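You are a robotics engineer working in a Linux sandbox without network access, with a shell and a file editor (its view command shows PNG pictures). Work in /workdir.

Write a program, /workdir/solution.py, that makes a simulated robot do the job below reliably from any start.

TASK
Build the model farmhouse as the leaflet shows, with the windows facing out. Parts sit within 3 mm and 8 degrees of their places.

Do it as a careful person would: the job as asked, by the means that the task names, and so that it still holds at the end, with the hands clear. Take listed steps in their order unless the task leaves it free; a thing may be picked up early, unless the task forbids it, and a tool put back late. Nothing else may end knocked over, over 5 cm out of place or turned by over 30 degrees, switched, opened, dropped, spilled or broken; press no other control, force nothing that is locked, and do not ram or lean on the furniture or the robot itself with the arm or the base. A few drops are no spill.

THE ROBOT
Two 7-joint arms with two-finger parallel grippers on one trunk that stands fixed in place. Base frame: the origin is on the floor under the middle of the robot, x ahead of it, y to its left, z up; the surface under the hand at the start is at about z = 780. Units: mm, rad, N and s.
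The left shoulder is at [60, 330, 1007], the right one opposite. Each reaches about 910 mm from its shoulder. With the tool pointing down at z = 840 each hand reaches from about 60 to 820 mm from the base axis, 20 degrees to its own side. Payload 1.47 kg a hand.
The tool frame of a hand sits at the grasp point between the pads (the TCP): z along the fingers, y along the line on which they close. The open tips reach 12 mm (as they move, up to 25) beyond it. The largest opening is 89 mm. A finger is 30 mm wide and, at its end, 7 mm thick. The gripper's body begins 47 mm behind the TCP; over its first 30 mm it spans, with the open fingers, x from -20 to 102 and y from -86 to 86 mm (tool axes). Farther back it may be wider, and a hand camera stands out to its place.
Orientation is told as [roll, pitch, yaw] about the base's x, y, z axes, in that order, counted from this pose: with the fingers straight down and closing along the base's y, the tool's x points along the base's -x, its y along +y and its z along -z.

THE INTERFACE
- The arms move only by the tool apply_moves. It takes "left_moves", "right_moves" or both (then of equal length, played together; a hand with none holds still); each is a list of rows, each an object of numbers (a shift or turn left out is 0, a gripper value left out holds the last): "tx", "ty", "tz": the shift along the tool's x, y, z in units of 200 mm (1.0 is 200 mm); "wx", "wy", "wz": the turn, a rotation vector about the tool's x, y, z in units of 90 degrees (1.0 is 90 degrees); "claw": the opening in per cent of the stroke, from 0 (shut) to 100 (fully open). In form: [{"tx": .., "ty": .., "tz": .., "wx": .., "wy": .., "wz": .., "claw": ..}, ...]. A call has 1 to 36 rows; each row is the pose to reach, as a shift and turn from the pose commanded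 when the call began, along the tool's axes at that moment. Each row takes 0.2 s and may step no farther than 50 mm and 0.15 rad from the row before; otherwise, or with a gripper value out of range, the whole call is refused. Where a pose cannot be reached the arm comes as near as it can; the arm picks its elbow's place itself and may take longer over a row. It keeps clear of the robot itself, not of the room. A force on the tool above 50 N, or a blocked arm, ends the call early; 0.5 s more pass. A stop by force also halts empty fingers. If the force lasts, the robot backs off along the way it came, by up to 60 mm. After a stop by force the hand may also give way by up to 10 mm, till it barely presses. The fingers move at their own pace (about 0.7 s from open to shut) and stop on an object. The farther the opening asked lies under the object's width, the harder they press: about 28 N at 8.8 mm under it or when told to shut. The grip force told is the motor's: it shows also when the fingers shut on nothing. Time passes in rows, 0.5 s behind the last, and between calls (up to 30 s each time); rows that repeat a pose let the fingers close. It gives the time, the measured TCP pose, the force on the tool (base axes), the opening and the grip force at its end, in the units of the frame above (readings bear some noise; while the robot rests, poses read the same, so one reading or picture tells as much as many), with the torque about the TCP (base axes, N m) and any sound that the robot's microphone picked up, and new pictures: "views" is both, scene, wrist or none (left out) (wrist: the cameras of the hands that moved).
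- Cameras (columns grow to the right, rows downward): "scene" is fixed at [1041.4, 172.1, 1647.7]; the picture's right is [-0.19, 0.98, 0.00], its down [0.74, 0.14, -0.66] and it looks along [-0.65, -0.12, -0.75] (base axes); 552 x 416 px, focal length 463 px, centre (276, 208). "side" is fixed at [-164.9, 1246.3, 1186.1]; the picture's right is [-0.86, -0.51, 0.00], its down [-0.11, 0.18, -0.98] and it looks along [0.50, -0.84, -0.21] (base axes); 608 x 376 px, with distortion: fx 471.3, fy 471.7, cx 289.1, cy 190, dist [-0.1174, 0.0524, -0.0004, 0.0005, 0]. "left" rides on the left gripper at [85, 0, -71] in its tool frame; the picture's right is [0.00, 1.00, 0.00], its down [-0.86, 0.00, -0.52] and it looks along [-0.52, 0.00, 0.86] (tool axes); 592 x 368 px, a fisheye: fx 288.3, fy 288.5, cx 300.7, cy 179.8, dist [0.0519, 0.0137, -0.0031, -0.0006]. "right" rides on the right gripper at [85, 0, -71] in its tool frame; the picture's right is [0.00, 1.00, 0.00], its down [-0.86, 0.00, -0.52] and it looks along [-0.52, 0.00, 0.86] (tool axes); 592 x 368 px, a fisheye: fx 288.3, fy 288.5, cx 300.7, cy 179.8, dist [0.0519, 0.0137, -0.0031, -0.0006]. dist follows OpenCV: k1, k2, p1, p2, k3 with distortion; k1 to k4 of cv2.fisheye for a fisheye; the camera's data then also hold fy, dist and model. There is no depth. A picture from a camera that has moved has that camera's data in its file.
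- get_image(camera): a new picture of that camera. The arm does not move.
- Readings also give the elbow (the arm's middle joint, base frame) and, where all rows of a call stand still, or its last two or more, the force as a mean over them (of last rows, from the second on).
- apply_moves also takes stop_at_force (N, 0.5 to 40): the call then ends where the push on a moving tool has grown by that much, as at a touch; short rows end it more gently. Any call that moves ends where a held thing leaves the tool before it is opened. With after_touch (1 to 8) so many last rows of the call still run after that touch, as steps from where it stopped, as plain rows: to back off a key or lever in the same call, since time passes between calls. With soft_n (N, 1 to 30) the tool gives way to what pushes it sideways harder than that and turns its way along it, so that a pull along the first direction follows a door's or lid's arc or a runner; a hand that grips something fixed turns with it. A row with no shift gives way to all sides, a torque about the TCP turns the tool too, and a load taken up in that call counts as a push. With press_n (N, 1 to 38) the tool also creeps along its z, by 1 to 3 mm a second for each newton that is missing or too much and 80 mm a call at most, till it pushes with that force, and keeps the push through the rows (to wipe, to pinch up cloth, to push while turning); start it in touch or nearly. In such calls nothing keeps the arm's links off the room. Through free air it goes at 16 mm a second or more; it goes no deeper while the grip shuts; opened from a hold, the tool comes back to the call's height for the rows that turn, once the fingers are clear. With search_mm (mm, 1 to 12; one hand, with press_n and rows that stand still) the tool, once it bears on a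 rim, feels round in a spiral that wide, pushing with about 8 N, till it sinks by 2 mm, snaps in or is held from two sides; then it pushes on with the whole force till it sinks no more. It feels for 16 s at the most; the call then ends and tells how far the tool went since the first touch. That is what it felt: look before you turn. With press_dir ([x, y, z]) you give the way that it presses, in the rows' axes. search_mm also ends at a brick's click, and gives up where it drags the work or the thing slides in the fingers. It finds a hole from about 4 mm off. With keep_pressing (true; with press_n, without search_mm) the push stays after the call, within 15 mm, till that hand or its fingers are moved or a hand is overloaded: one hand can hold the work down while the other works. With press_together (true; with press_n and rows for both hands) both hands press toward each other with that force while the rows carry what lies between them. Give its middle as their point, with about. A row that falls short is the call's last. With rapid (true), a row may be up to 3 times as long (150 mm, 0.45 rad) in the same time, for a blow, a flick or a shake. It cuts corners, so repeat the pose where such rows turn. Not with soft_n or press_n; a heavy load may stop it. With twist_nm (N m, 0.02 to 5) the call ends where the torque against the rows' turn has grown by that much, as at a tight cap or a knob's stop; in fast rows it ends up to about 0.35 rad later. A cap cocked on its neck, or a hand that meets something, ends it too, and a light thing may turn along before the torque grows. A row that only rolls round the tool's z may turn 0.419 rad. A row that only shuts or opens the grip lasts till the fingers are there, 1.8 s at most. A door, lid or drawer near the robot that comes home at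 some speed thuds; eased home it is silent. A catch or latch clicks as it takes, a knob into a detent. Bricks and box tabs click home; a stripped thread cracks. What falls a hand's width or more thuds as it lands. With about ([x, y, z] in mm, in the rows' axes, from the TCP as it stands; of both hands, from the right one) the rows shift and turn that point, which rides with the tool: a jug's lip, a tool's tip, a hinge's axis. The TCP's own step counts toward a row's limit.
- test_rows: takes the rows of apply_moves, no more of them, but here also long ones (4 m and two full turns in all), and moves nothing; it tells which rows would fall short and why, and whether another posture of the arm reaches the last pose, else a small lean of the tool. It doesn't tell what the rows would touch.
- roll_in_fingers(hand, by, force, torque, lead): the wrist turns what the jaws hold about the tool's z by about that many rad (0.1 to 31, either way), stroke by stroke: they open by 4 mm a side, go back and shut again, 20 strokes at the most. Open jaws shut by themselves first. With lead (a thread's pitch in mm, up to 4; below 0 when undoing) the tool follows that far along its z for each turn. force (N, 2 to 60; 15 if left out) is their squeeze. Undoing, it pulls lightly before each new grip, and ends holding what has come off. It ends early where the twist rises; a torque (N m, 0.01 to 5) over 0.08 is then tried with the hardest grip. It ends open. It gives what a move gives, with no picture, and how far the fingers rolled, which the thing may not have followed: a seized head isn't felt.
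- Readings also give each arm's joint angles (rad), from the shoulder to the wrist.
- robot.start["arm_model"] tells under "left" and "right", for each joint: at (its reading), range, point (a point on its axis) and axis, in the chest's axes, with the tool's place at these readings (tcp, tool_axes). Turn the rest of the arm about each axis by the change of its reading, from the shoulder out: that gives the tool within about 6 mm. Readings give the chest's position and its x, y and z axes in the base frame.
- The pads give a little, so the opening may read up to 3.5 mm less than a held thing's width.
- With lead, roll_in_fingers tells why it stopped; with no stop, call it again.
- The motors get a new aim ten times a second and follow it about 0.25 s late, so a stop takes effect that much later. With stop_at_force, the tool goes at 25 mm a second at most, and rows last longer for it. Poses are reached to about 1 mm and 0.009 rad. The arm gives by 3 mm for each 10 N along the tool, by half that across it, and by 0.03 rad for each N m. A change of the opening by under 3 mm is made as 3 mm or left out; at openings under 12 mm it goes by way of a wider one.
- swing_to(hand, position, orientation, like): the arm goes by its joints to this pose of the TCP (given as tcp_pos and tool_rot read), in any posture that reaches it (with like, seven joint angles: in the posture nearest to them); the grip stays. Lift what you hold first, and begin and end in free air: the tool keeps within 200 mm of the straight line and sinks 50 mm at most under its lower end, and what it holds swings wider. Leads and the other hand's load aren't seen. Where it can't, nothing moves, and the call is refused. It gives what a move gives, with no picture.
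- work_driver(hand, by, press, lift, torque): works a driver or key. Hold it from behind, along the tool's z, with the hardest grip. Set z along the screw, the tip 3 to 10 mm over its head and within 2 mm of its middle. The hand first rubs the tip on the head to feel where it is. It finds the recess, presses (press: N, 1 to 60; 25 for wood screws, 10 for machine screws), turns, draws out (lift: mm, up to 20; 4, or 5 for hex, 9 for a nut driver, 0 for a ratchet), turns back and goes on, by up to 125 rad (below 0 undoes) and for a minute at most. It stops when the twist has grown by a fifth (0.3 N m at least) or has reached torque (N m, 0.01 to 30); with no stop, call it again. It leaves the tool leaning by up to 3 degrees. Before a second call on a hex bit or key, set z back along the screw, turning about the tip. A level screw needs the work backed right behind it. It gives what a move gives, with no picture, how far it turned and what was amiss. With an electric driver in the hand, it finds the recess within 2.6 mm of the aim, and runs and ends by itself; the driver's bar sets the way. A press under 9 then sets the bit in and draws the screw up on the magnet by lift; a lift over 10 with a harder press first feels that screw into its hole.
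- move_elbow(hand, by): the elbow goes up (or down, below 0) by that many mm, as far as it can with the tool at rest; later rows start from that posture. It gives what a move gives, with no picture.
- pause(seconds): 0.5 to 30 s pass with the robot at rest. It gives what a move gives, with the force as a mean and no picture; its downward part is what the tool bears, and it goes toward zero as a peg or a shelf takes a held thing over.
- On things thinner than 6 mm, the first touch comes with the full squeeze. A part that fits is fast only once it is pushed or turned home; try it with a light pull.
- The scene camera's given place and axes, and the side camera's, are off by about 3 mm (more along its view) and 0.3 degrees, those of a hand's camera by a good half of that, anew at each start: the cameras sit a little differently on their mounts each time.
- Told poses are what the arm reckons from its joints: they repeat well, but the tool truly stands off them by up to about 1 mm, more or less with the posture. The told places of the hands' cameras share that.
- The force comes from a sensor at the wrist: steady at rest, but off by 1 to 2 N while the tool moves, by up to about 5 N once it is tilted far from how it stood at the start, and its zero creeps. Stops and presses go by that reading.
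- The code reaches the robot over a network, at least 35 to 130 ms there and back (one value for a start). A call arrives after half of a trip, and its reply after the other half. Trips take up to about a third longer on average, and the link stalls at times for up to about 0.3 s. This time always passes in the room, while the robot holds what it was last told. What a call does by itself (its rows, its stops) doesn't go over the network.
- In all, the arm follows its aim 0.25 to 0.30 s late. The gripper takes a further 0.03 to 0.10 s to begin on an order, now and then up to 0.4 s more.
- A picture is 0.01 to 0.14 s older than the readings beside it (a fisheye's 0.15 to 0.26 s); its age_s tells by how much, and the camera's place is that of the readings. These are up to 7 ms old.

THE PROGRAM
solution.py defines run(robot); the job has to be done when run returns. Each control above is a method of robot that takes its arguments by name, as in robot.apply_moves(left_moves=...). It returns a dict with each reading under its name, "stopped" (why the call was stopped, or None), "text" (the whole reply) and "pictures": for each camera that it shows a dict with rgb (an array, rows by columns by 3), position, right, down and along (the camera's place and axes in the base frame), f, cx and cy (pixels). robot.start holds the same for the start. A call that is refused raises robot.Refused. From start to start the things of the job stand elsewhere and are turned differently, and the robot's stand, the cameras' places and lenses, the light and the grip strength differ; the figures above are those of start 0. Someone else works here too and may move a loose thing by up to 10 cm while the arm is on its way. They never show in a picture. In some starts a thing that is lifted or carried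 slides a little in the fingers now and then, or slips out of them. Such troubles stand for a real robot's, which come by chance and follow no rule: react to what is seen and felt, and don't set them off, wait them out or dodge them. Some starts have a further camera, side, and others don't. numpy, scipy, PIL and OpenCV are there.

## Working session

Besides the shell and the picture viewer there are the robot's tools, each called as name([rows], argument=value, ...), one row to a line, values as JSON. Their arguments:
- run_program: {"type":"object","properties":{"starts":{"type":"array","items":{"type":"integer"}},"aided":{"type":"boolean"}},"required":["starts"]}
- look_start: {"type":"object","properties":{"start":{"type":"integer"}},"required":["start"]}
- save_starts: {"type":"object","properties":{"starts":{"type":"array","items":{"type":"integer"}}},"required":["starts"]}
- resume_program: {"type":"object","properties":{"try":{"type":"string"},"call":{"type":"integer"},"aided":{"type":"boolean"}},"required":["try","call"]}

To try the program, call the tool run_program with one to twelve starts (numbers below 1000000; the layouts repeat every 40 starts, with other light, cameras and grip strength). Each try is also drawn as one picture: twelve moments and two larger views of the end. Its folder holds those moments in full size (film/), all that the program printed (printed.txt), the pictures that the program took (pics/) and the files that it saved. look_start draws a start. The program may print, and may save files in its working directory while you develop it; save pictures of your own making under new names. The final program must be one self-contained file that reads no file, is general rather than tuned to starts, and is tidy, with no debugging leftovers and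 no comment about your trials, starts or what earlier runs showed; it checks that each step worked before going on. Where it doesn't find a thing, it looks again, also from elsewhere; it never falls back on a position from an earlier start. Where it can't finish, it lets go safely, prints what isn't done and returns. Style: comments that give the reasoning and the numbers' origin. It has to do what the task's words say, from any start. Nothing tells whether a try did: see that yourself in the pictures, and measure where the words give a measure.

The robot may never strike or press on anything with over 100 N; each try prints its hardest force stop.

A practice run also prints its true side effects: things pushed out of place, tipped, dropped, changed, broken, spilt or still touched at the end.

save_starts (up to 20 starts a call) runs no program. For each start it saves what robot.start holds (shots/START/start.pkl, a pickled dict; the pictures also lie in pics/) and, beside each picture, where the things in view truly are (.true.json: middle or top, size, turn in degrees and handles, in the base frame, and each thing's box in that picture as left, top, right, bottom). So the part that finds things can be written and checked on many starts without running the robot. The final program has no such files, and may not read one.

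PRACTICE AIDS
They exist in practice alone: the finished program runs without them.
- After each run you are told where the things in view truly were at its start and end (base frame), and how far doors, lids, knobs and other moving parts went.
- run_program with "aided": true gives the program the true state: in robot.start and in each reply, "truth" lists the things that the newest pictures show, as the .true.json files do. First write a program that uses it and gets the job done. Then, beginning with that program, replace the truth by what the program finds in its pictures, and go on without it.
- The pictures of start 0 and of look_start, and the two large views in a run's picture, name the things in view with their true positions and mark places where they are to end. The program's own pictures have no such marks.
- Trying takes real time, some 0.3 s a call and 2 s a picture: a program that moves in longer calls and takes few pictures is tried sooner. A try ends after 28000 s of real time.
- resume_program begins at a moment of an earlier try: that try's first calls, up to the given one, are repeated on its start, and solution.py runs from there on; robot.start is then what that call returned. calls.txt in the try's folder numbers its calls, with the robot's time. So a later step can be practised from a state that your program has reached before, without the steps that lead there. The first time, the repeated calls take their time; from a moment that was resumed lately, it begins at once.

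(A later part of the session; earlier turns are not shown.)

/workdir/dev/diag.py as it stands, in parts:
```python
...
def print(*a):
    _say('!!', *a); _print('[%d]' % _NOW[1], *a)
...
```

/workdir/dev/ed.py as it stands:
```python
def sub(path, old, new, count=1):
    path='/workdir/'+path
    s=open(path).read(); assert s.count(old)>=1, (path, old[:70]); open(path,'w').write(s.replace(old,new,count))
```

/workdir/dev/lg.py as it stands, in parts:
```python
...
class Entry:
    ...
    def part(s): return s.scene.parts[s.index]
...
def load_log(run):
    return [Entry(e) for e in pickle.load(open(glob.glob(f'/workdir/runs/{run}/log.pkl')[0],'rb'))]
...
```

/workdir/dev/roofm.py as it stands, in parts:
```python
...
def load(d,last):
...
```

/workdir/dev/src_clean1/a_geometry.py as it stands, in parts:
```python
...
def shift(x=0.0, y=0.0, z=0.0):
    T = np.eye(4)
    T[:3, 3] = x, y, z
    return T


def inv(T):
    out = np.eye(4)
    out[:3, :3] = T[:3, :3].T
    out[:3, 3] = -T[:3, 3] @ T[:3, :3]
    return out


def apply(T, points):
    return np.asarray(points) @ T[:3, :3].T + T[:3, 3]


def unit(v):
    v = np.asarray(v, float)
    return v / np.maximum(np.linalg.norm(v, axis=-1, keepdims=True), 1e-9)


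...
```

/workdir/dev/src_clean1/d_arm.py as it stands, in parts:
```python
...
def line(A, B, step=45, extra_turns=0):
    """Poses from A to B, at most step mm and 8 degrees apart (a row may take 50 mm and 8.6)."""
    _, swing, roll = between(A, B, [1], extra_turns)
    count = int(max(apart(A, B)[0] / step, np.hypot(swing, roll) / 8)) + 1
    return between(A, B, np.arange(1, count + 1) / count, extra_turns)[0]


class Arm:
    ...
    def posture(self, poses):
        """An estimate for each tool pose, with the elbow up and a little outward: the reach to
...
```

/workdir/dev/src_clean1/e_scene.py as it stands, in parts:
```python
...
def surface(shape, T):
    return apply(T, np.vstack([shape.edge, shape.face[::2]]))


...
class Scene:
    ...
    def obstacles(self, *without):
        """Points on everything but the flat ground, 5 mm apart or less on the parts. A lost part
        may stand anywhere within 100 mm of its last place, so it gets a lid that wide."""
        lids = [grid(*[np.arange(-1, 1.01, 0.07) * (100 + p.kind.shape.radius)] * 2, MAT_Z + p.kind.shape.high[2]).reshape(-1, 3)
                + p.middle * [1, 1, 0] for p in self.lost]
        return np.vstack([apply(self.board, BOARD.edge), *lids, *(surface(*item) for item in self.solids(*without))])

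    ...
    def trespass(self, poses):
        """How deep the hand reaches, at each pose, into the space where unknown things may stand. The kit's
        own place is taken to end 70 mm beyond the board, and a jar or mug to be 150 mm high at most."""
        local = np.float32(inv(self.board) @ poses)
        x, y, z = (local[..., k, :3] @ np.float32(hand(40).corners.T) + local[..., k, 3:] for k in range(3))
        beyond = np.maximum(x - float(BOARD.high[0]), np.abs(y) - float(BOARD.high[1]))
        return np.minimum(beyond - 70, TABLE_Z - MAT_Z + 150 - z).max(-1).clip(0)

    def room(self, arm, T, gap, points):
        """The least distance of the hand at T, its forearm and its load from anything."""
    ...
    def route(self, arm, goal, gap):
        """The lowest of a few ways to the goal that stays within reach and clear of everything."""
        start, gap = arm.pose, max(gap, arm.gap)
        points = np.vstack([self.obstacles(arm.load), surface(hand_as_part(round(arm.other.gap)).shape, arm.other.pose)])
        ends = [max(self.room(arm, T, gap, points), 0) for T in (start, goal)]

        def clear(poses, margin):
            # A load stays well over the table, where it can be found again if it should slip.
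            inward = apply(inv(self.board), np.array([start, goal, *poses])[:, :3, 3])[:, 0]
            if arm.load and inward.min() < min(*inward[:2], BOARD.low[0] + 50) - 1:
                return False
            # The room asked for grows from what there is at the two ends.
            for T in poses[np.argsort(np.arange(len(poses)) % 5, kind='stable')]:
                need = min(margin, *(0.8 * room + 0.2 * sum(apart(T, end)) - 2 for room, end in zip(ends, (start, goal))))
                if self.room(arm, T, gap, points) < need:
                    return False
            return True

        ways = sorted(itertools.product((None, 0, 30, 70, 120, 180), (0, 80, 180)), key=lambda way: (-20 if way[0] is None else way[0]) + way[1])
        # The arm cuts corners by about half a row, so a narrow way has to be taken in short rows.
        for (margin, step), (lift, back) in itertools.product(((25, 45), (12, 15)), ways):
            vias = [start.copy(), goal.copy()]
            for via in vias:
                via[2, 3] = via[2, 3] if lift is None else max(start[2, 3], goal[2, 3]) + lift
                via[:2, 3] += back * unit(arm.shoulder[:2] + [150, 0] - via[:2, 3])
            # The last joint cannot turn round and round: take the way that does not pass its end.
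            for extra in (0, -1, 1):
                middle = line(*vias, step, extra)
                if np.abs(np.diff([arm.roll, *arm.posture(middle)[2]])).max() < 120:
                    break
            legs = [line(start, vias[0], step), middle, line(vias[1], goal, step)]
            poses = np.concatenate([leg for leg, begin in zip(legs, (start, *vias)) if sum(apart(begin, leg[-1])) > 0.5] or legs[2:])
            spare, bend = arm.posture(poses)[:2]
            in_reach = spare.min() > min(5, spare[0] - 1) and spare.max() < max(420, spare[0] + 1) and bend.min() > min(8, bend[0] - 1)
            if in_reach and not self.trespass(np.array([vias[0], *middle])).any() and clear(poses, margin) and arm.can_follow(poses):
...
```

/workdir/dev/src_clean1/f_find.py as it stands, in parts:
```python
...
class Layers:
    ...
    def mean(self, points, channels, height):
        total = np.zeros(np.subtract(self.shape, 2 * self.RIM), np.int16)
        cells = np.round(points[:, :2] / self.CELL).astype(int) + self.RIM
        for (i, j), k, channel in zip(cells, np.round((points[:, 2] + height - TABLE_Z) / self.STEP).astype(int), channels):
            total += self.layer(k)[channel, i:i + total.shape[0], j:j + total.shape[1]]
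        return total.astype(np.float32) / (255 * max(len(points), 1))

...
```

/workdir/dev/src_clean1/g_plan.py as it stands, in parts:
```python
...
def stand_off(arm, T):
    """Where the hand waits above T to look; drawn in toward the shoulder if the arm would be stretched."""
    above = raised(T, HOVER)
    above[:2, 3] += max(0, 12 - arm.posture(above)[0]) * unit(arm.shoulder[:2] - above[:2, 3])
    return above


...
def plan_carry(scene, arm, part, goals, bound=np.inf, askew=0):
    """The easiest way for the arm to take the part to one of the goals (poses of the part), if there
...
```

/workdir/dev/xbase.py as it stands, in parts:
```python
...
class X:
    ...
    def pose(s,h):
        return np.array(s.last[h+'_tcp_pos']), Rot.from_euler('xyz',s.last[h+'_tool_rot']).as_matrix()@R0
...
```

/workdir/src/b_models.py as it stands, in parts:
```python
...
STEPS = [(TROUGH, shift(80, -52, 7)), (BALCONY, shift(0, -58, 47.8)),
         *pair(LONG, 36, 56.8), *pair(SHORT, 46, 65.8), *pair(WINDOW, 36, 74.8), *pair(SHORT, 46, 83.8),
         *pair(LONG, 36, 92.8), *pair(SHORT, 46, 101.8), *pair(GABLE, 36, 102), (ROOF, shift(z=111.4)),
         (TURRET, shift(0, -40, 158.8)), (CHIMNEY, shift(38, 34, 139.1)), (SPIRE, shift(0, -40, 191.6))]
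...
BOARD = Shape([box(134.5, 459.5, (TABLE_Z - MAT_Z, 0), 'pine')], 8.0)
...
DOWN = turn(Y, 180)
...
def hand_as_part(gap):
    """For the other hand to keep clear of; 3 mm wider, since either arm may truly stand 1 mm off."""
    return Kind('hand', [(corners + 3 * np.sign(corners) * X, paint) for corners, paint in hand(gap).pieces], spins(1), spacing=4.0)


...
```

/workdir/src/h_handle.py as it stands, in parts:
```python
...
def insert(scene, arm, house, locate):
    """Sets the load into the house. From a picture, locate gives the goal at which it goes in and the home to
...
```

```bash
cd /workdir && awk -F'|' '{split($2,a,"]"); if (a[1]>=325 && a[1]<=395) print}' runs/039_start32/diag.txt | cut -c1-220; sed -n '340,356p' runs/039_start32/calls.txt | cut -c1-200; cat src/g_plan.py | sed -n 1,140p
```

```text
[ 670|328]   confirm house 0.52 0.1 0.2 0.6 / 0.1 -0.1 0.2
[ 670|328]   load 0.55 -0.1 -0.1 -0.0 / -0.0 0.3 -0.0 gap 14.0
[ 670|328]   track 0.52 0.0 0.0 0.0 / 0.0 -0.0 0.0
[ 670|328]   pull -0.3 0.0 0.0 / 0.0 0.0 -0.2
[ 673|329]   load 0.55 0.0 -0.0 -0.0 / 0.0 0.0 -0.1 gap 14.0
[ 673|329]   track 0.48 -0.1 -0.2 0.1 / -0.0 0.1 0.0
[ 673|329]   pull -0.3 -0.0 0.0 / -0.0 0.0 -0.1
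[ 678|331]   lower 8.3 off 0.2 -0.2 -0.0 / -0.1 -0.1 -0.1 F 0.5 -0.4 1.0 stopped in row 14
[ 680|332]   rim -0.7
[ 685|334]   peck -0.0 tool-xy 0.6 0.7 yaw 0.1 row 18
[ 686|335]   straight 1 1.0 0.6 -0.5 / 0.0 -0.4 0.2 -> -0.1 0.1 -0.2 / -0.1 -0.1 0.1 F 0.4 -0.2 1.0
[ 693|340]   track 0.49 -0.6 -0.6 -1.1 / 0.0 0.2 -0.1
[ 693|340]   seat gable 0.43 max 1.4 z -0.6..-0.2 slant 44
[ 693|340] PLACED gable seen off by 0.5 -1.0 -0.4 / 0.1 -0.2 0.1 house 414.1 -49.9 788.9 -89.9
[ 699|342] GRASP left gable at 265 -425 809 cost 3.7 gap 22 tilt 15/15 lean 0 tip 13 0 5 -> 451 -50 891 real 920
[ 705|344]   confirm gable 0.70 0.9 0.4 -0.2 / -0.3 0.0 -0.3
[ 711|346]   lower 0.2 off -0.3 0.9 0.0 / 0.3 -0.4 -0.3 F -0.5 0.4 0.0 -
[ 714|348] !! the left arm has no way to where it is needed
[ 714|348] !! the left arm has no way to where it is needed
[ 714|348] !! the left arm has no way to where it is needed
[ 714|348] !! the left arm has no way to where it is needed
[ 714|348] !! the left arm has no way to where it is needed
[ 714|348] !! the left arm has no way to where it is needed
[ 714|348] !! the left arm has no way to where it is needed
[ 720|350]   load 0.60 -0.2 0.1 0.5 / 0.1 0.4 0.2 gap 14.0
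[ 724|352]   lower 0.9 off 0.2 -0.5 -0.0 / 0.4 0.2 0.2 F -0.7 0.3 0.4 stopped in row 12
[ 730|356]   confirm gable 0.73 -0.1 0.6 0.5 / 0.0 -0.2 -0.0
[ 742|359]   swing left -140 -> -16 0.2 -0.1 0.1 / 0.0 0.0 0.0
[ 764|371] DETECT gable cpu 18 0.62 at 279 -19 808 up 0.00 -0.00 1.00
[ 764|371] FIND 5 views; missing []
[ 787|373] GRASP right gable at 279 -19 808 cost 0.6 gap 22 tilt 0/0 lean 0 tip 0 0 8 -> 451 -50 891 real 1012
[ 793|375]   confirm gable 0.63 0.1 -0.5 1.1 / 0.1 0.2 -0.2
[ 798|377]   lower -0.7 off 0.7 0.1 0.0 / 0.1 0.4 -0.0 F 0.1 -0.6 -0.3 -
[ 803|381]   confirm house 0.45 0.1 0.4 0.5 / 0.0 -0.6 -0.1
[ 803|381]   load 0.57 0.3 -0.1 0.2 / -0.1 0.1 0.1 gap 14.0
[ 803|381]   track 0.45 0.1 0.0 -0.0 / 0.0 -0.1 0.0
[ 803|381]   pull 0.4 -0.0 0.0 / 0.0 -0.0 -0.1
[ 806|382]   load 0.59 -0.0 -0.1 -0.0 / 0.0 -0.2 -0.1 gap 14.0
[ 806|382]   track 0.42 -0.1 0.4 0.1 / 0.0 0.1 0.1
[ 806|382]   pull 0.3 -0.1 0.0 / 0.0 -0.0 -0.1
[ 812|384]   lower 8.6 off -0.5 0.5 -0.0 / -0.5 -0.1 -0.0 F 0.8 -0.7 0.9 stopped in row 14
[ 813|385]   rim -0.4
[ 818|387]   peck -0.2 tool-xy 0.5 0.2 yaw -0.0 row 17
[ 819|388]   straight 1 -0.1 0.6 -0.5 / 0.1 -0.1 0.0 -> 0.1 -0.3 0.5 / 0.2 -0.1 0.0 F 0.4 -0.5 0.1
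[ 827|393]   track 0.47 0.4 -0.8 -1.0 / -0.1 -0.1 0.0
[ 827|393]   seat gable 0.53 max 1.0 z -0.3..-0.1 slant 45
[ 827|393] PLACED gable seen off by 0.2 0.9 -0.2 / 0.2 -0.1 0.0 house 415.2 -49.8 788.7 -89.8
[ 827|393] GRASP right roof at 425 -414 821 cost 0.4 gap 24 tilt 0/0 lean 0 tip 0 0 35 -> 415 -50 900 real 1055
[ 834|395]   confirm roof 0.74 0.5 0.4 0.3 / -0.3 0.1 0.0
340 693.2 s apply_moves
341 694.0 s test_rows
342 698.6 s apply_moves
343 698.8 s test_rows
344 705.3 s apply_moves
345 706.8 s apply_moves
346 710.9 s apply_moves
347 712.2 s apply_moves
348 713.8 s apply_moves
349 715.8 s test_rows
350 719.5 s apply_moves
351 721.5 s apply_moves
352 724.4 s apply_moves
353 725.7 s apply_moves
354 727.2 s apply_moves
355 728.3 s apply_moves
356 729.8 s apply_moves


# ----------------------------------------------------------------------------------------------
# Choosing a grasp that suits both where a part lies and where it is to go.
# ----------------------------------------------------------------------------------------------
HOVER = 50
# The pads have to reach this far over a part: its height and the arm's are each known to 1 mm, and its edges are bevelled.
LEAST_DEPTH = 3.5
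# By how much the fingers open beyond the part, the room that they then need, and what that tightness costs.
OPENINGS = ((8, 1.8, 0.0), (5.5, 1.3, 0.7), (3.5, 0.8, 2.0))
# The angles by which the fingers may take a part askew.
ASKEW = (0, -10, 10)
Plan = collections.namedtuple('Plan', 'cost arm part tool lean width gap goal')


@functools.cache
def grasps(kind):
    """Tool poses in the part's axes, their widths, how deep the pads reach over the part, and
    their flaws: a small contact, or one far from the middle."""
    found = []
    for spin, width, patch in kind.pinches:
        solid = [kind.shape.gaps(apply(spin, patch + s * (width / 2 - 1.5) * Y)).min(1) < 0.3 for s in BOTH]
        patch, own = patch[solid[0] & solid[1]], []
        middle, asides = patch.mean(0), np.unique(np.round(patch[:, 0].max() * np.array([-0.6, -0.25, 0, 0.25, 0.6]) / 4) * 4)
        for angle, aside in itertools.product(range(0, 360, 15), asides):
            T = shift(*middle + aside * X) @ turn(Y, angle) @ DOWN
            x, _, z = apply(inv(T), patch).T
            depths = np.where(np.abs(x) < 13.5, z, np.inf)
            # The pads are 29 mm wide and end 1.1 mm short of the tips.
            for front in np.arange(depths.min() + LEAST_DEPTH, min(depths.min() + 28, z[np.abs(x) < 13.5].max() + 1.5), 1.5):
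                touched = patch[depths <= front]
                own.append((spin @ T @ shift(z=front + 1.1 - tip_of(width)), front - depths.min(), len(touched),
                            abs(touched[:, 0].mean() - middle[0])))
        most = max(count for _, _, count, _ in own)
        found += [(T @ turn(Z, flip), width, depth, 0.5 * (most / count - 1) + lever / 25)
                  for T, depth, count, lever in own if count > 0.12 * most for flip in (0, 180)]
    return tuple(map(np.array, zip(*found)))


def raised(T, height):
    """Tool poses backed off, as nearly straight up as the plane of the fingers allows."""
    closing, out = T[..., :3, 1], T.copy()
    out[..., :3, 3] += height * unit(Z - closing[..., 2:] * closing)
    return out


def stand_off(arm, T):
    """Where the hand waits above T to look; drawn in toward the shoulder if the arm would be stretched."""
    above = raised(T, HOVER)
    above[:2, 3] += max(0, 12 - arm.posture(above)[0]) * unit(arm.shoulder[:2] - above[:2, 3])
    return above


def alike(poses, T, distance, angle):
    turned = angle_of(((poses * T)[..., :3, :3].sum((-2, -1)) - 1) / 2)
    return (np.linalg.norm(poses[..., :3, 3] - T[:3, 3], axis=-1) < distance) & (turned < angle)


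def staleness(scene, picks):
    """A grasp that has led nowhere may have had bad luck; one that has done so twice is not tried again."""
    count = sum((alike(picks, T @ spin, 15, 20) for T in scene.tried for spin in spins(2)), np.zeros(len(picks)))
    return np.where(count > 1, np.inf, count)


def awkwardness(scene, arm, poses, widths):
    """What it costs to work at each of the tool poses; infinite where that cannot be done."""
    tilt = angle_of(-poses[..., 2, 2])
    tips = poses[..., :3, 3] + tip_of(widths)[..., None] * poses[..., :3, 2]
    lowest = tips[..., 2] - 12 * np.abs(poses[..., 2, 0]) - (widths / 2 + 7) * np.abs(poses[..., 2, 1])
    possible = (tilt < 62) & (lowest > scene.ground(tips) + 1.2)
    for T in arm.refused:
        possible &= ~alike(poses, T, 80, 25)
    cost = np.full(tilt.shape, np.inf)
    strain = np.maximum(arm.strain(poses[possible]), arm.strain(raised(poses[possible], HOVER / 2)))
    cost[possible] = np.where(strain < 1, 2.5 * strain + (tilt[possible] / 30) ** 2 + scene.trespass(poses[possible]) / 15, np.inf)
    return cost


def opening(scene, T, width, others, own, leeway=0):
    """The widest opening with which the hand can come down to T and go up again, and its cost.
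    others and own are the points of all other things and of the part itself. leeway is added to all clearances."""
    others = others[np.linalg.norm(others - T[:3, 3], axis=1) < 330]

    def clear(gap, height, points, margin):
        solid, at = hand(round(gap)), raised(T, height)
        corners, fingers_end = apply(at, solid.corners), sum(len(piece) for piece, _ in solid.pieces[:6])
        # Things that are not known, such as a pad of paper, may lie about: only the fingers go that low.
        if (corners[:fingers_end, 2] - scene.ground(corners[:fingers_end])).min() + leeway < 1.2 or corners[fingers_end:, 2].min() + leeway < MAT_Z + 14:
            return False
        room = clearances(solid, at, points, 8) + leeway
        return room[:6].min() > margin and room[6:].min() > 3 * margin

    if clear(width, 0, others, 0.3):
        everything = np.vstack([others, own])
        for slack, margin, cost in OPENINGS:
            if all(clear(width + slack, height, everything, margin) for height in (0, 8, 20, 35)):
                return width + slack, cost
    return None, np.inf


def plan_carry(scene, arm, part, goals, bound=np.inf, askew=0):
    """The easiest way for the arm to take the part to one of the goals (poses of the part), if there
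    is one that costs less than bound. The fingers take it askew by that many degrees, which
    reaches farther; the part comes square in them as it is lifted."""
    tools, widths, depths, flaws = grasps(part.kind)
    lean = shift(z=18) @ turn(X, askew) @ shift(z=-18)
    picks = part.pose @ tools @ lean
    cost = flaws + abs(askew) / 4 + awkwardness(scene, arm, picks, widths) + staleness(scene, picks)
    cost[depths - widths / 2 * abs(np.sin(np.radians(askew))) < LEAST_DEPTH - 0.01] = np.inf
    tools, widths, picks, cost = (values[cost < bound] for values in (tools, widths, picks, cost))
    places = goals[:, None] @ tools
    costs = cost + awkwardness(scene, arm, places, widths) + np.array([part.kind.rest_angle(T) / 15 for T in goals])[:, None]
    goal_index, index = np.nonzero(costs < bound)
    # Less turning of the last joint is quicker and swings the part about less.
    roll, last_roll = arm.posture(picks[index])[2], arm.posture(places[goal_index, index])[2]
    costs = costs[goal_index, index] + np.abs(last_roll - roll) / 400 + np.abs(roll - arm.roll) / 800
    others, shape, best = scene.obstacles(part), part.kind.shape, None
    at_pick = functools.cache(lambda k: opening(scene, picks[k], widths[k], others, surface(shape, part.pose)))
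    for n in np.argsort(costs)[:1500]:
        k, goal = index[n], goals[goal_index[n]]
        if costs[n] >= bound:
            break
        gap, tight = at_pick(k)
        if costs[n] + tight < bound:
            total = costs[n] + tight + opening(scene, goal @ tools[k], widths[k], others, surface(shape, goal))[1]
            if total < bound:
                bound, best = total, Plan(total, arm, part, tools[k], lean, widths[k], gap, goal)
    return best


def pickups(scene, arm, part):
    """Plans that only lift the part, the easiest first, each clearly unlike those before."""
    tools, widths, _, flaws = grasps(part.kind)
    cost = flaws + awkwardness(scene, arm, part.pose @ tools, widths) + staleness(scene, part.pose @ tools)
    others, own, given = scene.obstacles(part), surface(part.kind.shape, part.pose), []
    for k in np.argsort(cost)[:np.isfinite(cost).sum()]:
        if all(apart(tools[k], T)[0] > 10 or apart(tools[k], T)[1] > 20 for T in given):
            gap, tight = opening(scene, part.pose @ tools[k], widths[k], others, own)
            if gap:
                given.append(tools[k])
```

```bash
cd /workdir && cat > dev/troute.py <<'EOF'
import sys; sys.path.insert(0,'/workdir/dev')
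from lg import *
def fake(name,pose,gap):
    a=Arm.__new__(Arm); a.name=name; a.side=1 if name=='left' else -1; a.shoulder=np.array([60,330*a.side,1007.0]); a.load=a.grip=None; a.refused=[]; a.pose=pose; a.gap=gap; a.roll=float(a.posture(pose)[2]); a.can_follow=lambda p:True
    return a
L=load_log(sys.argv[1]); e=[e for e in L if e.call==int(sys.argv[2])][0]; sc=e.scene; part=e.part
e2=[x for x in L if x.call>e.call and x.what=='load'][0]
arm=fake('left',e.tool,14); arm.other=fake('right',shift(150,-700,1100)@DOWN,40); arm.other.other=arm
house=[p for p in sc.parts if p.kind.name=='house'][0]
plan=plan_carry(sc,arm,part,house.pose@STEPS[e.step][1]@part.kind.twins); print(plan.cost)
T=part.pose@plan.tool; arm.load,arm.grip,arm.width=part,inv(T)@part.pose,14; arm.pose=stand_off(arm,T); arm.roll=float(arm.posture(arm.pose)[2]); part.pose=arm.pose@arm.grip
goal=stand_off(arm,plan.goal@inv(arm.grip))
print('board',sc.board[:3,3],'start',arm.pose[:3,3].round(),'goal',goal[:3,3].round(),'posture',[np.round(x) for x in arm.posture(arm.pose)],[np.round(x) for x in arm.posture(goal)])
print(sc.route(arm,goal,14) is not None)
start=arm.pose; points=np.vstack([sc.obstacles(arm.load),surface(hand_as_part(40).shape,arm.other.pose)])
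for lift,back in itertools.product((None,0,30,70,120,180),(0,80,180)):
    vias=[start.copy(),goal.copy()]
    for via in vias:
        via[2,3]=via[2,3] if lift is None else max(start[2,3],goal[2,3])+lift
        via[:2,3]+=back*unit(arm.shoulder[:2]+[150,0]-via[:2,3])
    for extra in (0,-1,1):
        middle=line(*vias,15,extra)
        if np.abs(np.diff([arm.roll,*arm.posture(middle)[2]])).max()<120: break
    poses=np.concatenate([line(start,vias[0],15),middle,line(vias[1],goal,15)]); spare,bend=arm.posture(poses)[:2]
    inward=apply(inv(sc.board),np.array([start,goal,*poses])[:,:3,3])[:,0]
    print(lift,back,'spare %.0f..%.0f bend %.0f'%(spare.min(),spare.max(),bend.min()),'inward %.0f vs %.0f'%(inward.min(),min(*inward[:2],BOARD.low[0]+50)-1),'room %.0f'%min(sc.room(arm,T,14,points) for T in poses[::2]),'tresp',sc.trespass(np.array([vias[0],*middle])).max().round())
EOF
python dev/troute.py 039_start32 344
```

```text
3.1974360199071703
board [369.67500163 -49.77002858 788.96229736] start [ 265. -405.  869.] goal [451. -30. 970.] posture [np.float64(16.0), np.float64(59.0), np.float64(-17.0), array([ 243., -271., 1088.]), array([ 147.,   66., 1114.])] [np.float64(191.0), np.float64(52.0), np.float64(-48.0), array([ 396.,   83., 1196.]), array([ 159.,  325., 1288.])]
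False
None 0 spare 16..191 bend 45 inward -105 vs -106 room 1 tresp 0.0
None 80 spare 29..258 bend 39 inward -111 vs -106 room -7 tresp 0.0
None 180 spare 29..333 bend 33 inward -118 vs -106 room 14 tresp 0.0
0 0 spare -5..191 bend 51 inward -105 vs -106 room 18 tresp 0.0
0 80 spare 23..258 bend 48 inward -111 vs -106 room 10 tresp 0.0
0 180 spare 27..333 bend 46 inward -119 vs -106 room 14 tresp 0.0
30 0 spare -14..191 bend 52 inward -105 vs -106 room 30 tresp 0.0
30 80 spare 21..242 bend 52 inward -111 vs -106 room 30 tresp 0.0
30 180 spare 26..314 bend 50 inward -119 vs -106 room 22 tresp 0.0
70 0 spare -28..191 bend 52 inward -105 vs -106 room 30 tresp 0.0
70 80 spare 20..220 bend 52 inward -111 vs -106 room 30 tresp 0.0
70 180 spare 25..286 bend 52 inward -119 vs -106 room 28 tresp 0.0
120 0 spare -48..191 bend 52 inward -105 vs -106 room 30 tresp 0.0
120 80 spare 19..195 bend 52 inward -111 vs -106 room 30 tresp 0.0
120 180 spare 23..249 bend 52 inward -119 vs -106 room 29 tresp 0.0
180 0 spare -76..191 bend 52 inward -106 vs -106 room 30 tresp 0.0
180 80 spare -10..191 bend 52 inward -111 vs -106 room 30 tresp 0.0
180 180 spare 22..215 bend 52 inward -119 vs -106 room 30 tresp 0.0
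```

```bash
cd /workdir && cat > /tmp/e3.py <<'EOF'
import sys; sys.path.insert(0,'/workdir/dev')
from ed import sub
S='src/e_scene.py'
sub(S,"""        ends = [max(self.room(arm, T, gap, points), 0) for T in (start, goal)]

        def clear(poses, margin):
            # A load stays well over the table, where it can be found again if it should slip.
            inward = apply(inv(self.board), np.array([start, goal, *poses])[:, :3, 3])[:, 0]
            if arm.load and inward.min() < min(*inward[:2], BOARD.low[0] + 50) - 1:
                return False
""","""        ends = [max(self.room(arm, T, gap, points), 0) for T in (start, goal)]
        # A load stays well over the table, where it can be found again if it should slip.
        ahead = self.board[:3, 0]
        least = min(T[:3, 3] @ ahead for T in (start, goal, self.board @ shift(BOARD.low[0] + 50))) if arm.load else -np.inf

        def clear(poses, margin):
""")
sub(S,"""                via[:2, 3] += back * unit(arm.shoulder[:2] + [150, 0] - via[:2, 3])
""","""                via[:2, 3] += back * unit(arm.shoulder[:2] + [150, 0] - via[:2, 3])
                via[:3, 3] += max(least - via[:3, 3] @ ahead, 0) * ahead
""")
EOF
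python /tmp/e3.py; python dev/troute.py 039_start32 344 | sed -n 3p
show(){ echo "=== $1 $2-$3"; awk -F'|' -v a=$2 -v b=$3 '{split($2,x,"]"); if (x[1]>=a && x[1]<=b) print}' runs/039_start$1/diag.txt | grep -vE "^\[[ 0-9|]*\]   (track|confirm house)" | cut -c1-190; }
show 30 284 312; show 30 345 385; grep -c test_rows runs/039_start34/calls.txt; grep test_rows: runs/039_start34/diag.txt | cut -c1-250 | awk 'NR%60==1'
```

```text
True
=== 30 284-312
[ 574|285]   straight 4 -0.9 0.0 -0.5 / -0.4 0.0 -0.4 -> 0.5 0.7 -0.5 / -0.4 0.0 -0.4 F 0.2 -0.6 0.6
[ 581|290]   seat long beam 0.36 max 1.5 z -0.6..0.8 slant 45
[ 581|290] PLACED long beam seen off by -0.0 1.0 0.1 / -0.8 0.5 -0.2 house 514.8 -49.7 789.4 -89.9
[ 581|290] GRASP left long beam at 412 303 798 cost 1.4 gap 22 tilt 0/0 lean 0 tip 16 0 -7 -> 550 -49 882 real 812
[ 588|292]   confirm long beam 0.60 0.9 0.2 0.9 / 0.1 -0.1 0.0
[ 593|294]   lower 0.4 off -0.2 0.2 0.0 / -0.3 -0.3 0.2 F 0.7 0.1 -0.1 -
[ 600|298]   load 0.44 -0.5 -0.1 -0.2 / 0.0 1.4 -0.0 gap 14.0
[ 600|298]   pull 0.0 -0.4 0.0 / -0.0 0.0 0.0
[ 602|299]   load 0.41 -0.2 0.0 0.2 / 0.0 -0.1 0.0 gap 14.0
[ 602|299]   pull 0.0 -0.4 0.0 / -0.0 0.0 0.0
[ 607|301]   lower 14.1 off 0.4 0.3 -0.0 / 0.0 0.1 -0.1 F 0.3 -0.7 0.9 stopped in row 9 
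[ 608|302]   rim 0.0
[ 612|304]   peck 4.7 tool-xy 0.7 -0.3 yaw 0.3 row 13
[ 615|305]   peck 5.3 tool-xy -0.9 -0.4 yaw 0.1 row 13
[ 618|306]   peck 5.2 tool-xy 0.2 1.0 yaw 0.1 row 13
[ 620|307]   peck 9.4 tool-xy -0.1 -1.1 yaw -0.4 row 8 
[ 623|308]   peck 5.1 tool-xy 0.1 0.4 yaw 0.1 row 12
[ 626|309]   peck 5.6 tool-xy 0.1 0.5 yaw 0.0 row 12
[ 629|310]   peck 5.1 tool-xy -0.8 -0.4 yaw -0.0 row 13
[ 633|311]   peck 5.0 tool-xy 0.6 0.3 yaw -0.0 row 13
[ 636|312]   peck 5.1 tool-xy 0.9 -0.8 yaw 0.0 row 13
=== 30 345-385
[ 711|345]   peck 8.2 tool-xy -1.5 0.9 yaw -0.4 row 10
[ 713|346]   peck 8.3 tool-xy -1.9 -0.6 yaw 0.1 row 9 
[ 716|347]   peck 9.0 tool-xy -0.8 1.2 yaw 0.1 row 9 
[ 718|348]   peck 9.4 tool-xy -0.7 -1.5 yaw 0.1 row 8 
[ 720|349]   peck 9.7 tool-xy 1.0 1.5 yaw -0.4 row 8 
[ 722|350]   peck 9.2 tool-xy -0.1 -1.5 yaw 0.1 row 9 
[ 724|351]   peck 8.3 tool-xy 1.7 0.8 yaw 0.1 row 8 
[ 727|352]   peck 7.9 tool-xy 2.3 -0.8 yaw 0.1 row 9 
[ 727|352] !! the long beam catches on the way into its place
[ 732|355]   load 0.51 0.3 0.0 2.5 / 0.0 2.1 -0.1 gap 14.0
[ 736|357]   lower 0.4 off -0.1 -0.2 0.0 / 0.1 0.1 0.1 F 0.3 -0.4 -0.1 stopped in row 12
[ 741|361]   confirm long beam 0.67 -0.1 0.1 0.7 / -0.2 -0.3 0.1
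[ 747|364]   swing left -41 -> -14 -0.2 0.1 -0.5 / 0.1 0.1 0.0
[ 747|365]   test_rows: right hand would fall short: row 13, 14, 15, 16 (row 13: the arm would meet the robot's body; short by 13.0 mm and 0.017 rad; another posture of the arm reaches the l
[ 747|366]   test_rows: right hand would fall short: row 19 (row 19: the arm would meet the robot's body; short by 24.0 mm and 0.0 rad; another posture of the arm reaches the last pose)
[ 747|367]   test_rows: right hand would fall short: row 21 (row 21: the arm would meet the robot's body; short by 23.0 mm and 0.0 rad; another posture of the arm reaches the last pose)
[ 747|368]   test_rows: right hand would fall short: row 12, 13, 14, 15, 16 (row 12: the arm would meet the robot's body; short by 25.0 mm and 0.052 rad; another posture of the arm reaches t
[ 747|369]   test_rows: right hand would fall short: row 22 (row 22: the arm would meet the robot's body; short by 24.0 mm and 0.0 rad; another posture of the arm reaches the last pose)
[ 747|370]   test_rows: right hand would fall short: row 18 (row 18: the arm would meet the robot's body; short by 34.0 mm and 0.0 rad; another posture of the arm reaches the last pose)
[ 747|371]   test_rows: right hand would fall short: row 19 (row 19: the arm would meet the robot's body; short by 31.0 mm and 0.0 rad; another posture of the arm reaches the last pose)
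[ 747|372]   test_rows: right hand would fall short: row 25 (row 25: the arm would meet the robot's body; short by 23.0 mm and 0.0 rad; another posture of the arm reaches the last pose)
[ 747|373]   test_rows: right hand would fall short: row 21 (row 21: the arm would meet the robot's body; short by 30.0 mm and 0.0 rad; another posture of the arm reaches the last pose)
[ 747|374]   test_rows: right hand would fall short: row 12, 13, 14, 15, 16, 17, 18 (row 12: the arm would meet the robot's body; short by 29.0 mm and 0.087 rad; another posture of the arm r
[ 747|375]   test_rows: right hand would fall short: row 18, 19 (row 18: the arm would meet the robot's body; short by 22.0 mm and 0.0 rad; another posture of the arm reaches the last pose)
[ 747|376]   test_rows: right hand would fall short: row 28 (row 28: the arm would meet the robot's body; short by 23.0 mm and 0.0 rad; another posture of the arm reaches the last pose)
[ 747|377]   test_rows: right hand would fall short: row 23 (row 23: the arm would meet the robot's body; short by 28.0 mm and 0.0 rad; another posture of the arm reaches the last pose)
[ 747|378]   test_rows: right hand would fall short: row 18, 19 (row 18: the arm would meet the robot's body; short by 8.0 mm and 0.0 rad; another posture of the arm reaches the last pose)
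[ 747|379]   test_rows: right hand would fall short: row 20 (row 20: the arm would meet the robot's body; short by 44.0 mm and 0.0 rad; another posture of the arm reaches the last pose)
[ 747|380]   test_rows: right hand would fall short: row 25 (row 25: the arm would meet the robot's body; short by 27.0 mm and 0.0 rad; another posture of the arm reaches the last pose)
[ 747|381]   test_rows: right hand would fall short: row 21 (row 21: the arm would meet the robot's body; short by 38.0 mm and 0.0 rad; another posture of the arm reaches the last pose)
[ 747|382]   test_rows: right hand would fall short: row 23 (row 23: the arm would meet the robot's body; short by 34.0 mm and 0.0 rad; another posture of the arm reaches the last pose)
[ 747|383]   test_rows: right hand would fall short: row 29, 30, 31, 32, 33, 34, 35, 36 (row 29: the arm would meet the robot's body; short by 8.0 mm and 0.017 rad; another posture of the ar
[ 747|384]   test_rows: right hand would fall short: row 36 (row 36: the arm would meet the robot's body; short by 23.0 mm and 0.0 rad; another posture of the arm reaches the last pose)
[ 747|385]   test_rows: right hand would fall short: row 36 (row 36: the arm would meet the robot's body; short by 23.0 mm and 0.0 rad; another posture of the arm reaches the last pose)
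590
[   5|  3]   test_rows: right hand would fall short: row 8, 9, 10, 11, 12, 13, 14, 15, 16, 17, 18, 19, 20, 21, 22, 23 (row 8: the arm would meet the robot's body; short by 6.0 mm and 0.052 rad; another posture of the arm reaches the last pose)
[   5| 63]   test_rows: right hand would fall short: row 12, 13, 14, 15, 16, 17, 18, 19, 20, 21, 22, 23, 24, 25, 26, 27, 28, 29, 30, 31, 32, 33, 34, 35, 36 (row 12: the arm would meet the robot's body; short by 13.0 mm and 0.122 rad; another posture 
[   5|123]   test_rows: right hand would fall short: row 21, 22, 23, 24, 25, 26, 27, 28, 29, 30, 31, 32, 33, 34 (row 21: the arm would meet the robot's body; short by 8.0 mm and 0.122 rad; another posture of the arm reaches the last pose)
[   5|183]   test_rows: right hand would fall short: row 9, 10, 11, 12, 13, 14, 15, 16, 17, 18, 19, 20, 21, 22, 23, 24, 25, 26, 27 (row 9: the arm would meet the robot's body; short by 6.0 mm and 0.052 rad; another posture of the arm reaches the last
[   5|243]   test_rows: right hand would fall short: row 16, 17, 18, 19, 20, 21, 22, 23, 24, 25, 26, 27, 28, 29, 30, 31, 32, 33, 34, 35, 36 (row 16: the arm would meet the robot's body; short by 11.0 mm and 0.14 rad; another posture of the arm reache
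[   5|303]   test_rows: right hand would fall short: row 20, 21, 22, 23, 24, 25, 26, 27, 28, 29, 30, 31, 32, 33, 34, 35, 36 (row 20: the arm would meet the robot's body; short by 9.0 mm and 0.14 rad; another posture of the arm reaches the last pose)
[   5|363]   test_rows: right hand would fall short: row 15, 16, 17, 18, 19, 20, 21, 22, 23, 24, 25, 26, 27, 28, 29, 30, 31, 32, 33 (row 15: the arm would meet the robot's body; short by 8.0 mm and 0.105 rad; another posture of the arm reaches the la
[   5|423]   test_rows: right hand would fall short: row 15, 16, 17, 18, 19, 20, 21, 22, 23, 24, 25, 26 (row 15: the arm would meet the robot's body; short by 10.0 mm and 0.227 rad; another posture of the arm reaches the last pose)
```

```bash
cd /workdir && show(){ echo "=== $1 $2-$3"; awk -F'|' -v a=$2 -v b=$3 '{split($2,x,"]"); if (x[1]>=a && x[1]<=b) print}' runs/039_start$1/diag.txt | grep -vE "^\[[ 0-9|]*\]   (confirm house|test_rows)" | cut -c1-170; }
show 30 250 290; show 30 313 338;  show 30 385 470 | head -40
```

```text
=== 30 250-290
[ 506|252]   track 0.56 0.0 0.6 -0.0 / 0.3 -0.3 -0.0
[ 506|252]   seat short beam 0.53 max 0.9 z -0.7..0.7 slant 45
[ 506|252] PLACED short beam seen off by 0.3 -0.1 -0.0 / -0.6 -0.8 -0.1 house 515.5 -49.0 789.8 -90.0
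[ 506|252] GRASP left long beam at 412 344 797 cost 1.2 gap 22 tilt 15/15 lean 0 tip -1 0 -3 -> 479 -49 882 real 721
[ 510|254]   confirm long beam 0.68 0.7 -0.4 0.9 / 0.0 -0.1 0.3
[ 514|256]   lower 11.5 off -0.1 0.6 0.0 / -0.1 0.1 -0.1 F 0.5 0.0 0.3 stopped in row 10
[ 514|256] !! the fingers met something 11 mm above their grip on the long beam
[ 534|267] DETECT long beam cpu 8 0.55 at 466 351 797 up -0.00 -0.00 1.00
[ 534|267] FIND 5 views; missing []
[ 534|267] GRASP left long beam at 466 351 797 cost 0.4 gap 22 tilt 0/0 lean 0 tip 0 0 -7 -> 479 -49 882 real 755
[ 547|269]   confirm long beam 0.68 0.4 0.2 1.0 / -0.1 -0.3 0.0
[ 551|271]   lower 0.3 off 0.8 -0.0 0.0 / -0.1 0.1 0.1 F 0.8 -0.1 -0.3 -
[ 558|275]   load 0.51 0.2 -0.0 -0.3 / -0.0 0.2 -0.1 gap 14.0
[ 558|275]   track 0.53 -0.0 -0.1 -0.0 / -0.0 -0.0 0.0
[ 558|275]   pull 0.6 -0.2 0.0 / 0.0 -0.0 0.0
[ 561|276]   load 0.50 0.1 0.0 -0.0 / 0.0 0.0 0.1 gap 14.0
[ 561|276]   track 0.52 0.2 -0.1 -0.0 / -0.1 -0.1 0.0
[ 561|276]   pull 0.8 -0.3 0.0 / -0.0 0.0 -0.0
[ 565|278]   lower 9.3 off 0.1 -0.6 0.0 / 0.2 0.1 0.1 F 0.6 0.1 0.5 stopped in row 12
[ 566|279]   rim 0.3
[ 571|281]   peck 0.9 tool-xy 0.3 0.1 yaw -0.4 row 17
[ 574|285]   straight 4 -0.9 0.0 -0.5 / -0.4 0.0 -0.4 -> 0.5 0.7 -0.5 / -0.4 0.0 -0.4 F 0.2 -0.6 0.6
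[ 581|290]   track 0.57 -0.4 0.7 -0.0 / 0.1 0.2 0.0
[ 581|290]   seat long beam 0.36 max 1.5 z -0.6..0.8 slant 45
[ 581|290] PLACED long beam seen off by -0.0 1.0 0.1 / -0.8 0.5 -0.2 house 514.8 -49.7 789.4 -89.9
[ 581|290] GRASP left long beam at 412 303 798 cost 1.4 gap 22 tilt 0/0 lean 0 tip 16 0 -7 -> 550 -49 882 real 812
=== 30 313-338
[ 638|313]   load 0.41 0.0 -0.0 -0.0 / 0.1 -0.1 -0.0 gap 14.0
[ 638|313]   track 0.51 -0.0 -0.0 -0.0 / -0.1 0.0 -0.0
[ 638|313]   pull -0.1 -0.5 0.0 / 0.0 0.0 0.1
[ 642|315]   lower 14.1 off -0.0 -0.2 0.0 / 0.1 -0.2 0.1 F 0.0 -0.7 1.0 stopped in row 9 
[ 643|316]   rim 0.0
[ 646|318]   peck 4.9 tool-xy -0.4 -0.2 yaw 0.2 row 12
[ 649|319]   peck 5.0 tool-xy -0.3 -0.0 yaw -0.3 row 8 
[ 650|320]   peck 5.9 tool-xy 0.1 2.0 yaw 0.1 row 6 
[ 653|321]   peck 5.1 tool-xy -0.3 -1.6 yaw 0.1 row 9 
[ 655|322]   peck 5.2 tool-xy 0.9 0.1 yaw 0.2 row 8 
[ 657|323]   peck 5.1 tool-xy -0.6 0.9 yaw -0.4 row 8 
[ 659|324]   peck 5.0 tool-xy -1.2 -0.6 yaw 0.1 row 8 
[ 661|325]   peck 5.0 tool-xy 0.8 0.3 yaw 0.1 row 7 
[ 663|326]   peck 5.2 tool-xy 1.3 -0.6 yaw 0.1 row 8 
[ 665|327]   load 0.40 -0.0 -0.0 0.0 / 0.0 -0.1 0.0 gap 14.0
[ 665|327]   track 0.51 -0.1 -0.2 -0.1 / -0.0 0.1 -0.1
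[ 665|327]   pull -0.4 -0.5 0.0 / -0.0 0.0 0.1
[ 669|329]   lower 14.6 off 1.1 -0.0 -0.0 / -0.2 0.6 0.1 F 0.2 -0.3 0.4 stopped in row 6 
[ 670|330]   rim 0.0
[ 673|332]   peck 5.7 tool-xy -0.6 -0.0 yaw -0.4 row 12
[ 676|333]   peck 5.7 tool-xy -1.0 -0.2 yaw 0.1 row 13
[ 680|334]   peck 5.7 tool-xy -0.2 1.0 yaw 0.1 row 13
[ 683|335]   peck 5.0 tool-xy 0.1 -1.0 yaw 0.1 row 13
[ 686|336]   peck 5.7 tool-xy 1.2 -0.2 yaw -0.4 row 13
[ 689|337]   peck 5.7 tool-xy -1.4 1.5 yaw 0.0 row 13
[ 692|338]   peck 5.6 tool-xy -0.3 -1.5 yaw 0.0 row 13
=== 30 385-470
[ 767|410]   swing right 70 -> -15 0.5 0.1 -0.1 / -0.1 -0.1 0.1
[ 787|420] DETECT long beam cpu 19 0.42 at 380 -19 797 up 0.00 0.00 1.00
[ 787|420] FIND 5 views; missing []
[ 787|420] GRASP left long beam at 380 -19 797 cost 0.4 gap 22 tilt 0/0 lean 0 tip 0 0 -6 -> 552 -50 882 real 1175
[ 810|422]   confirm long beam 0.66 -0.1 -0.5 1.3 / -0.1 0.1 -0.0
[ 815|424]   lower 0.1 off 0.1 -0.5 0.0 / 0.0 -0.0 0.1 F 0.3 -0.3 0.0 -
[ 820|428]   load 0.51 0.6 -0.0 0.7 / -0.0 0.0 -0.0 gap 14.0
[ 820|428]   track 0.48 -0.0 0.0 0.1 / 0.0 0.0 0.0
[ 820|428]   pull -0.7 0.0 0.0 / 0.0 -0.0 0.2
[ 823|429]   load 0.51 0.1 0.0 -0.2 / -0.0 0.0 0.0 gap 14.0
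[ 823|429]   track 0.51 0.1 0.1 0.1 / -0.0 0.0 0.1
[ 823|429]   pull -0.8 -0.1 0.0 / 0.0 0.0 0.1
[ 828|431]   lower 8.9 off 0.2 0.6 -0.0 / 0.2 0.1 0.1 F -0.1 0.0 0.3 stopped in row 13
[ 829|432]   rim -0.1
[ 833|434]   peck 4.8 tool-xy -0.3 -0.1 yaw 0.1 row 12
[ 836|435]   peck 4.8 tool-xy -0.5 0.4 yaw -0.3 row 14
[ 839|436]   peck 4.5 tool-xy -0.1 0.4 yaw 0.1 row 14
[ 843|437]   peck 4.8 tool-xy 0.2 -0.8 yaw 0.2 row 13
[ 846|438]   peck 4.9 tool-xy 0.4 -0.3 yaw -0.3 row 13
[ 849|439]   peck 5.0 tool-xy -0.8 1.2 yaw 0.1 row 13
[ 852|440]   peck 4.9 tool-xy -1.2 -0.7 yaw 0.2 row 13
[ 856|441]   peck 0.6 tool-xy 1.1 0.3 yaw -0.3 row 18
[ 859|444]   straight 3 0.5 -1.0 -0.5 / 0.3 -0.3 -0.5 -> 0.4 0.2 0.2 / -0.2 -0.0 -0.1 F 0.4 0.2 -0.5
[ 866|449]   track 0.48 -0.4 0.5 -0.2 / 0.3 0.2 0.1
[ 866|449]   seat long beam 0.45 max 0.9 z 0.2..0.4 slant 45
[ 866|449] PLACED long beam seen off by -0.5 -0.4 0.3 / 0.8 0.0 0.1 house 514.7 -49.8 789.4 -90.0
[ 866|449] GRASP left short beam at 595 407 798 cost 0.5 gap 22 tilt 0/1 lean 0 tip 0 0 -7 -> 516 -96 891 real 1271
[ 871|451]   confirm short beam 0.60 0.4 0.1 0.5 / 0.2 0.1 0.1
[ 876|453]   lower -0.8 off -0.4 -0.4 0.0 / 0.1 -0.1 -0.3 F 0.4 0.4 -0.1 -
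[ 883|457]   load 0.45 -0.1 -0.0 -0.0 / -0.0 -0.0 -0.0 gap 14.0
[ 883|457]   track 0.54 -0.0 -0.0 0.0 / -0.0 -0.0 0.0
[ 883|457]   pull -1.0 0.1 0.0 / 0.0 -0.0 0.0
[ 886|458]   load 0.49 -0.1 -0.0 0.1 / 0.0 -0.1 0.1 gap 14.0
[ 886|458]   track 0.51 0.1 0.1 -0.1 / 0.1 -0.1 0.0
[ 886|458]   pull -1.0 0.2 0.0 / 0.0 -0.0 0.0
[ 891|460]   lower 8.6 off 0.6 0.1 0.0 / 0.1 -0.2 0.1 F 0.6 0.6 0.8 stopped in row 14
[ 892|461]   rim -0.4
[ 897|463]   peck 0.9 tool-xy -0.7 0.2 yaw 0.2 row 17
[ 899|465]   straight 2 1.7 -0.0 -0.5 / -0.2 0.4 0.2 -> 0.0 -0.4 0.1 / 0.1 -0.2 0.2 F 0.7 0.8 -0.5
```

```bash
cd /workdir && show(){ echo "=== $1 $2-$3"; awk -F'|' -v a=$2 -v b=$3 '{split($2,x,"]"); if (x[1]>=a && x[1]<=b) print}' runs/039_start$1/diag.txt | grep -vE "^\[[ 0-9|]*\]   (track|confirm house|test_rows|pull)" | cut -c1-170; }
show 35 170 215; show 39 480 510; show 38 115 135; show 39 184 204
python - <<'EOF'
import pickle,glob,collections,numpy as np
for pat in ('031','032','033','039'):
    c=collections.Counter(); n=0
    for f in glob.glob(f'/workdir/runs/{pat}_start*/pecks.pkl'):
        n+=1
        for p in pickle.load(open(f,'rb')): c[f,p['step']]+=1
    if c:
        v=np.array([x for (f,s),x in c.items() if 2<=s<17]); print(pat,n,'logs+roof',len(v),'first-try %.2f'%(v==1).mean(),'mean %.2f'%v.mean(),sorted(v)[-6:])
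EOF
```

```text
=== 35 170-215
[ 368|170]   peck 0.7 tool-xy 0.2 -0.3 yaw 0.1 row 17
[ 371|174]   straight 4 -0.0 -0.5 -0.5 / 0.1 -0.0 0.1 -> 0.7 0.1 0.2 / 0.1 -0.0 0.1 F -0.4 0.7 -0.4
[ 377|179]   seat window beam 0.31 max 1.3 z -0.3..0.2 slant 45
[ 377|179] PLACED window beam seen off by -0.3 0.9 -0.1 / -0.3 0.2 0.2 house 556.2 -47.1 789.5 -89.9
[ 387|183] !! no way was found to bring a window beam to its place
[ 402|193] DETECT long beam cpu 16 0.60 at 452 265 798 up -0.00 0.00 1.00 0.55 at 452 387 798 up -0.00 0.00 1.00 0.50 at 570 415 797 up -0.14 -0.02 -0.99
[ 402|193] FIND 5 views; missing []
[ 424|195] GRASP left window beam at 571 415 797 cost 0.9 gap 23 tilt 8/0 lean 0 tip 15 -1 7 -> 592 -47 864 real 611
[ 428|197]   confirm window beam 0.53 -0.3 0.2 0.3 / -0.2 -0.1 -0.0
[ 432|199]   lower -0.3 off 0.5 -0.2 -0.0 / 0.0 -0.5 -0.3 F 0.0 0.6 0.0 -
[ 439|203]   load 0.41 -0.1 -0.0 -0.1 / -0.0 -0.1 0.2 gap 15.1
[ 442|204]   load 0.42 0.1 0.0 -0.0 / -0.0 0.0 0.0 gap 15.1
[ 447|206]   lower 9.0 off 0.3 -0.2 -0.0 / -0.1 0.1 0.3 F -0.3 0.7 0.6 stopped in row 14
[ 448|207]   rim 0.0
[ 453|209]   peck 0.7 tool-xy 0.1 0.1 yaw 0.3 row 17
[ 454|210]   straight 1 0.4 0.1 -0.5 / -0.3 -0.2 0.6 -> 0.4 0.2 -0.5 / 0.1 0.1 0.0 F -0.6 1.0 0.4
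[ 461|215]   seat window beam 0.43 max 0.9 z -0.3..0.8 slant 45
[ 461|215] PLACED window beam seen off by -0.3 0.1 0.2 / -0.3 0.4 0.1 house 556.1 -46.7 789.3 -89.9
[ 461|215] GRASP left short beam at 630 206 798 cost 0.6 gap 22 tilt 0/0 lean 0 tip 0 0 -7 -> 557 -92 873 real 657
=== 39 480-510
[ 999|480]   seat turret 0.34 max 0.9 z 0.1..0.3 slant 45
[ 999|480] PLACED turret seen off by -0.8 0.4 0.2 / 0.0 0.5 0.0 house 478.6 -156.1 789.8 171.3
[ 999|480] GRASP right chimney at 415 -632 789 cost 9.6 gap 27 tilt 30/43 lean 0 tip -0 -1 20 -> 516 -15 792 real 1289
[1011|483]   confirm chimney 0.76 -0.2 0.9 0.4 / -0.2 0.0 0.1
[1016|485]   lower -0.1 off -0.2 0.1 0.0 / -0.1 -0.0 -0.1 F 0.4 0.4 0.2 -
[1019|487] !! the right arm has no way to where it is needed
[1026|489]   load 0.44 -0.5 0.3 0.2 / -0.1 -1.0 0.1 gap 19.6
[1031|491]   lower -0.1 off -0.3 0.1 -0.0 / 0.0 0.1 0.1 F -0.2 1.4 0.2 stopped in row 13
[1037|495]   confirm chimney 0.57 -0.8 -0.1 0.6 / -0.2 -0.1 0.1
[1059|507] DETECT chimney cpu 9 0.58 at 439 -15 806 up 0.00 -0.00 1.00
[1059|507] FIND 5 views; missing []
[1073|509] GRASP right chimney at 439 -15 806 cost 0.6 gap 27 tilt 0/0 lean 0 tip 4 0 12 -> 436 -184 929 real 1362
=== 38 115-135
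[ 269|115]   seat long beam 0.29 max 0.8 z -0.1..0.1 slant 45
[ 269|115] PLACED long beam seen off by -0.4 -0.3 0.0 / -0.4 0.0 0.3 house 565.5 -0.3 789.8 -90.0
[ 269|115] GRASP left long beam at 463 394 798 cost 0.5 gap 22 tilt 0/0 lean 0 tip 0 0 -7 -> 601 -0 847 real 414
[ 276|117]   confirm long beam 0.70 -0.5 -0.6 0.1 / -0.0 -0.0 -0.0
[ 280|119]   lower 7.9 off -0.1 -0.0 0.0 / 0.5 -0.1 0.4 F -0.6 0.0 -0.4 stopped in row 13
[ 283|121] !! the fingers missed the long beam
[ 298|132] DETECT long beam cpu 9 0.60 at 479 420 799 up 0.00 -0.00 1.00
[ 298|132] FIND 5 views; missing []
[ 298|132] GRASP left long beam at 479 420 799 cost 0.4 gap 22 tilt 0/0 lean 0 tip 0 0 -7 -> 601 -0 847 real 456
[ 311|134]   confirm long beam 0.68 0.4 0.2 0.1 / -0.2 -0.2 0.1
=== 39 184-204
[ 418|186]   confirm long beam 0.23 -0.4 -0.2 0.0 / 0.0 0.1 0.6
[ 423|188]   lower 2.6 off 0.6 0.3 -0.3 / 0.1 -0.2 -0.3 F -0.7 0.0 0.0 stopped in row 14
[ 425|190] !! the fingers missed the long beam
[ 444|201] DETECT long beam cpu 8 0.55 at 616 223 788 up -0.00 1.00 0.00
[ 444|201] FIND 5 views; missing []
[ 444|201] EASE long beam 616 223 788 up -0.00 1.00 0.00
[ 444|201] HANDOVER? long beam
[ 444|201] GRASP left long beam at 616 223 788 cost 6.7 gap 26 tilt 18/15 lean 10 tip -1 2 -0 -> 516 -15 796 real 620
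[ 462|204]   confirm long beam 0.66 -0.6 -0.4 -0.5 / -0.8 1.6 0.1
031 8 logs+roof 116 first-try 0.77 mean 1.50 [np.int64(4), np.int64(4), np.int64(5), np.int64(6), np.int64(7), np.int64(11)]
033 8 logs+roof 120 first-try 0.78 mean 1.93 [np.int64(5), np.int64(6), np.int64(6), np.int64(10), np.int64(17), np.int64(40)]
039 8 logs+roof 120 first-try 0.78 mean 1.99 [np.int64(5), np.int64(5), np.int64(6), np.int64(10), np.int64(10), np.int64(47)]
```

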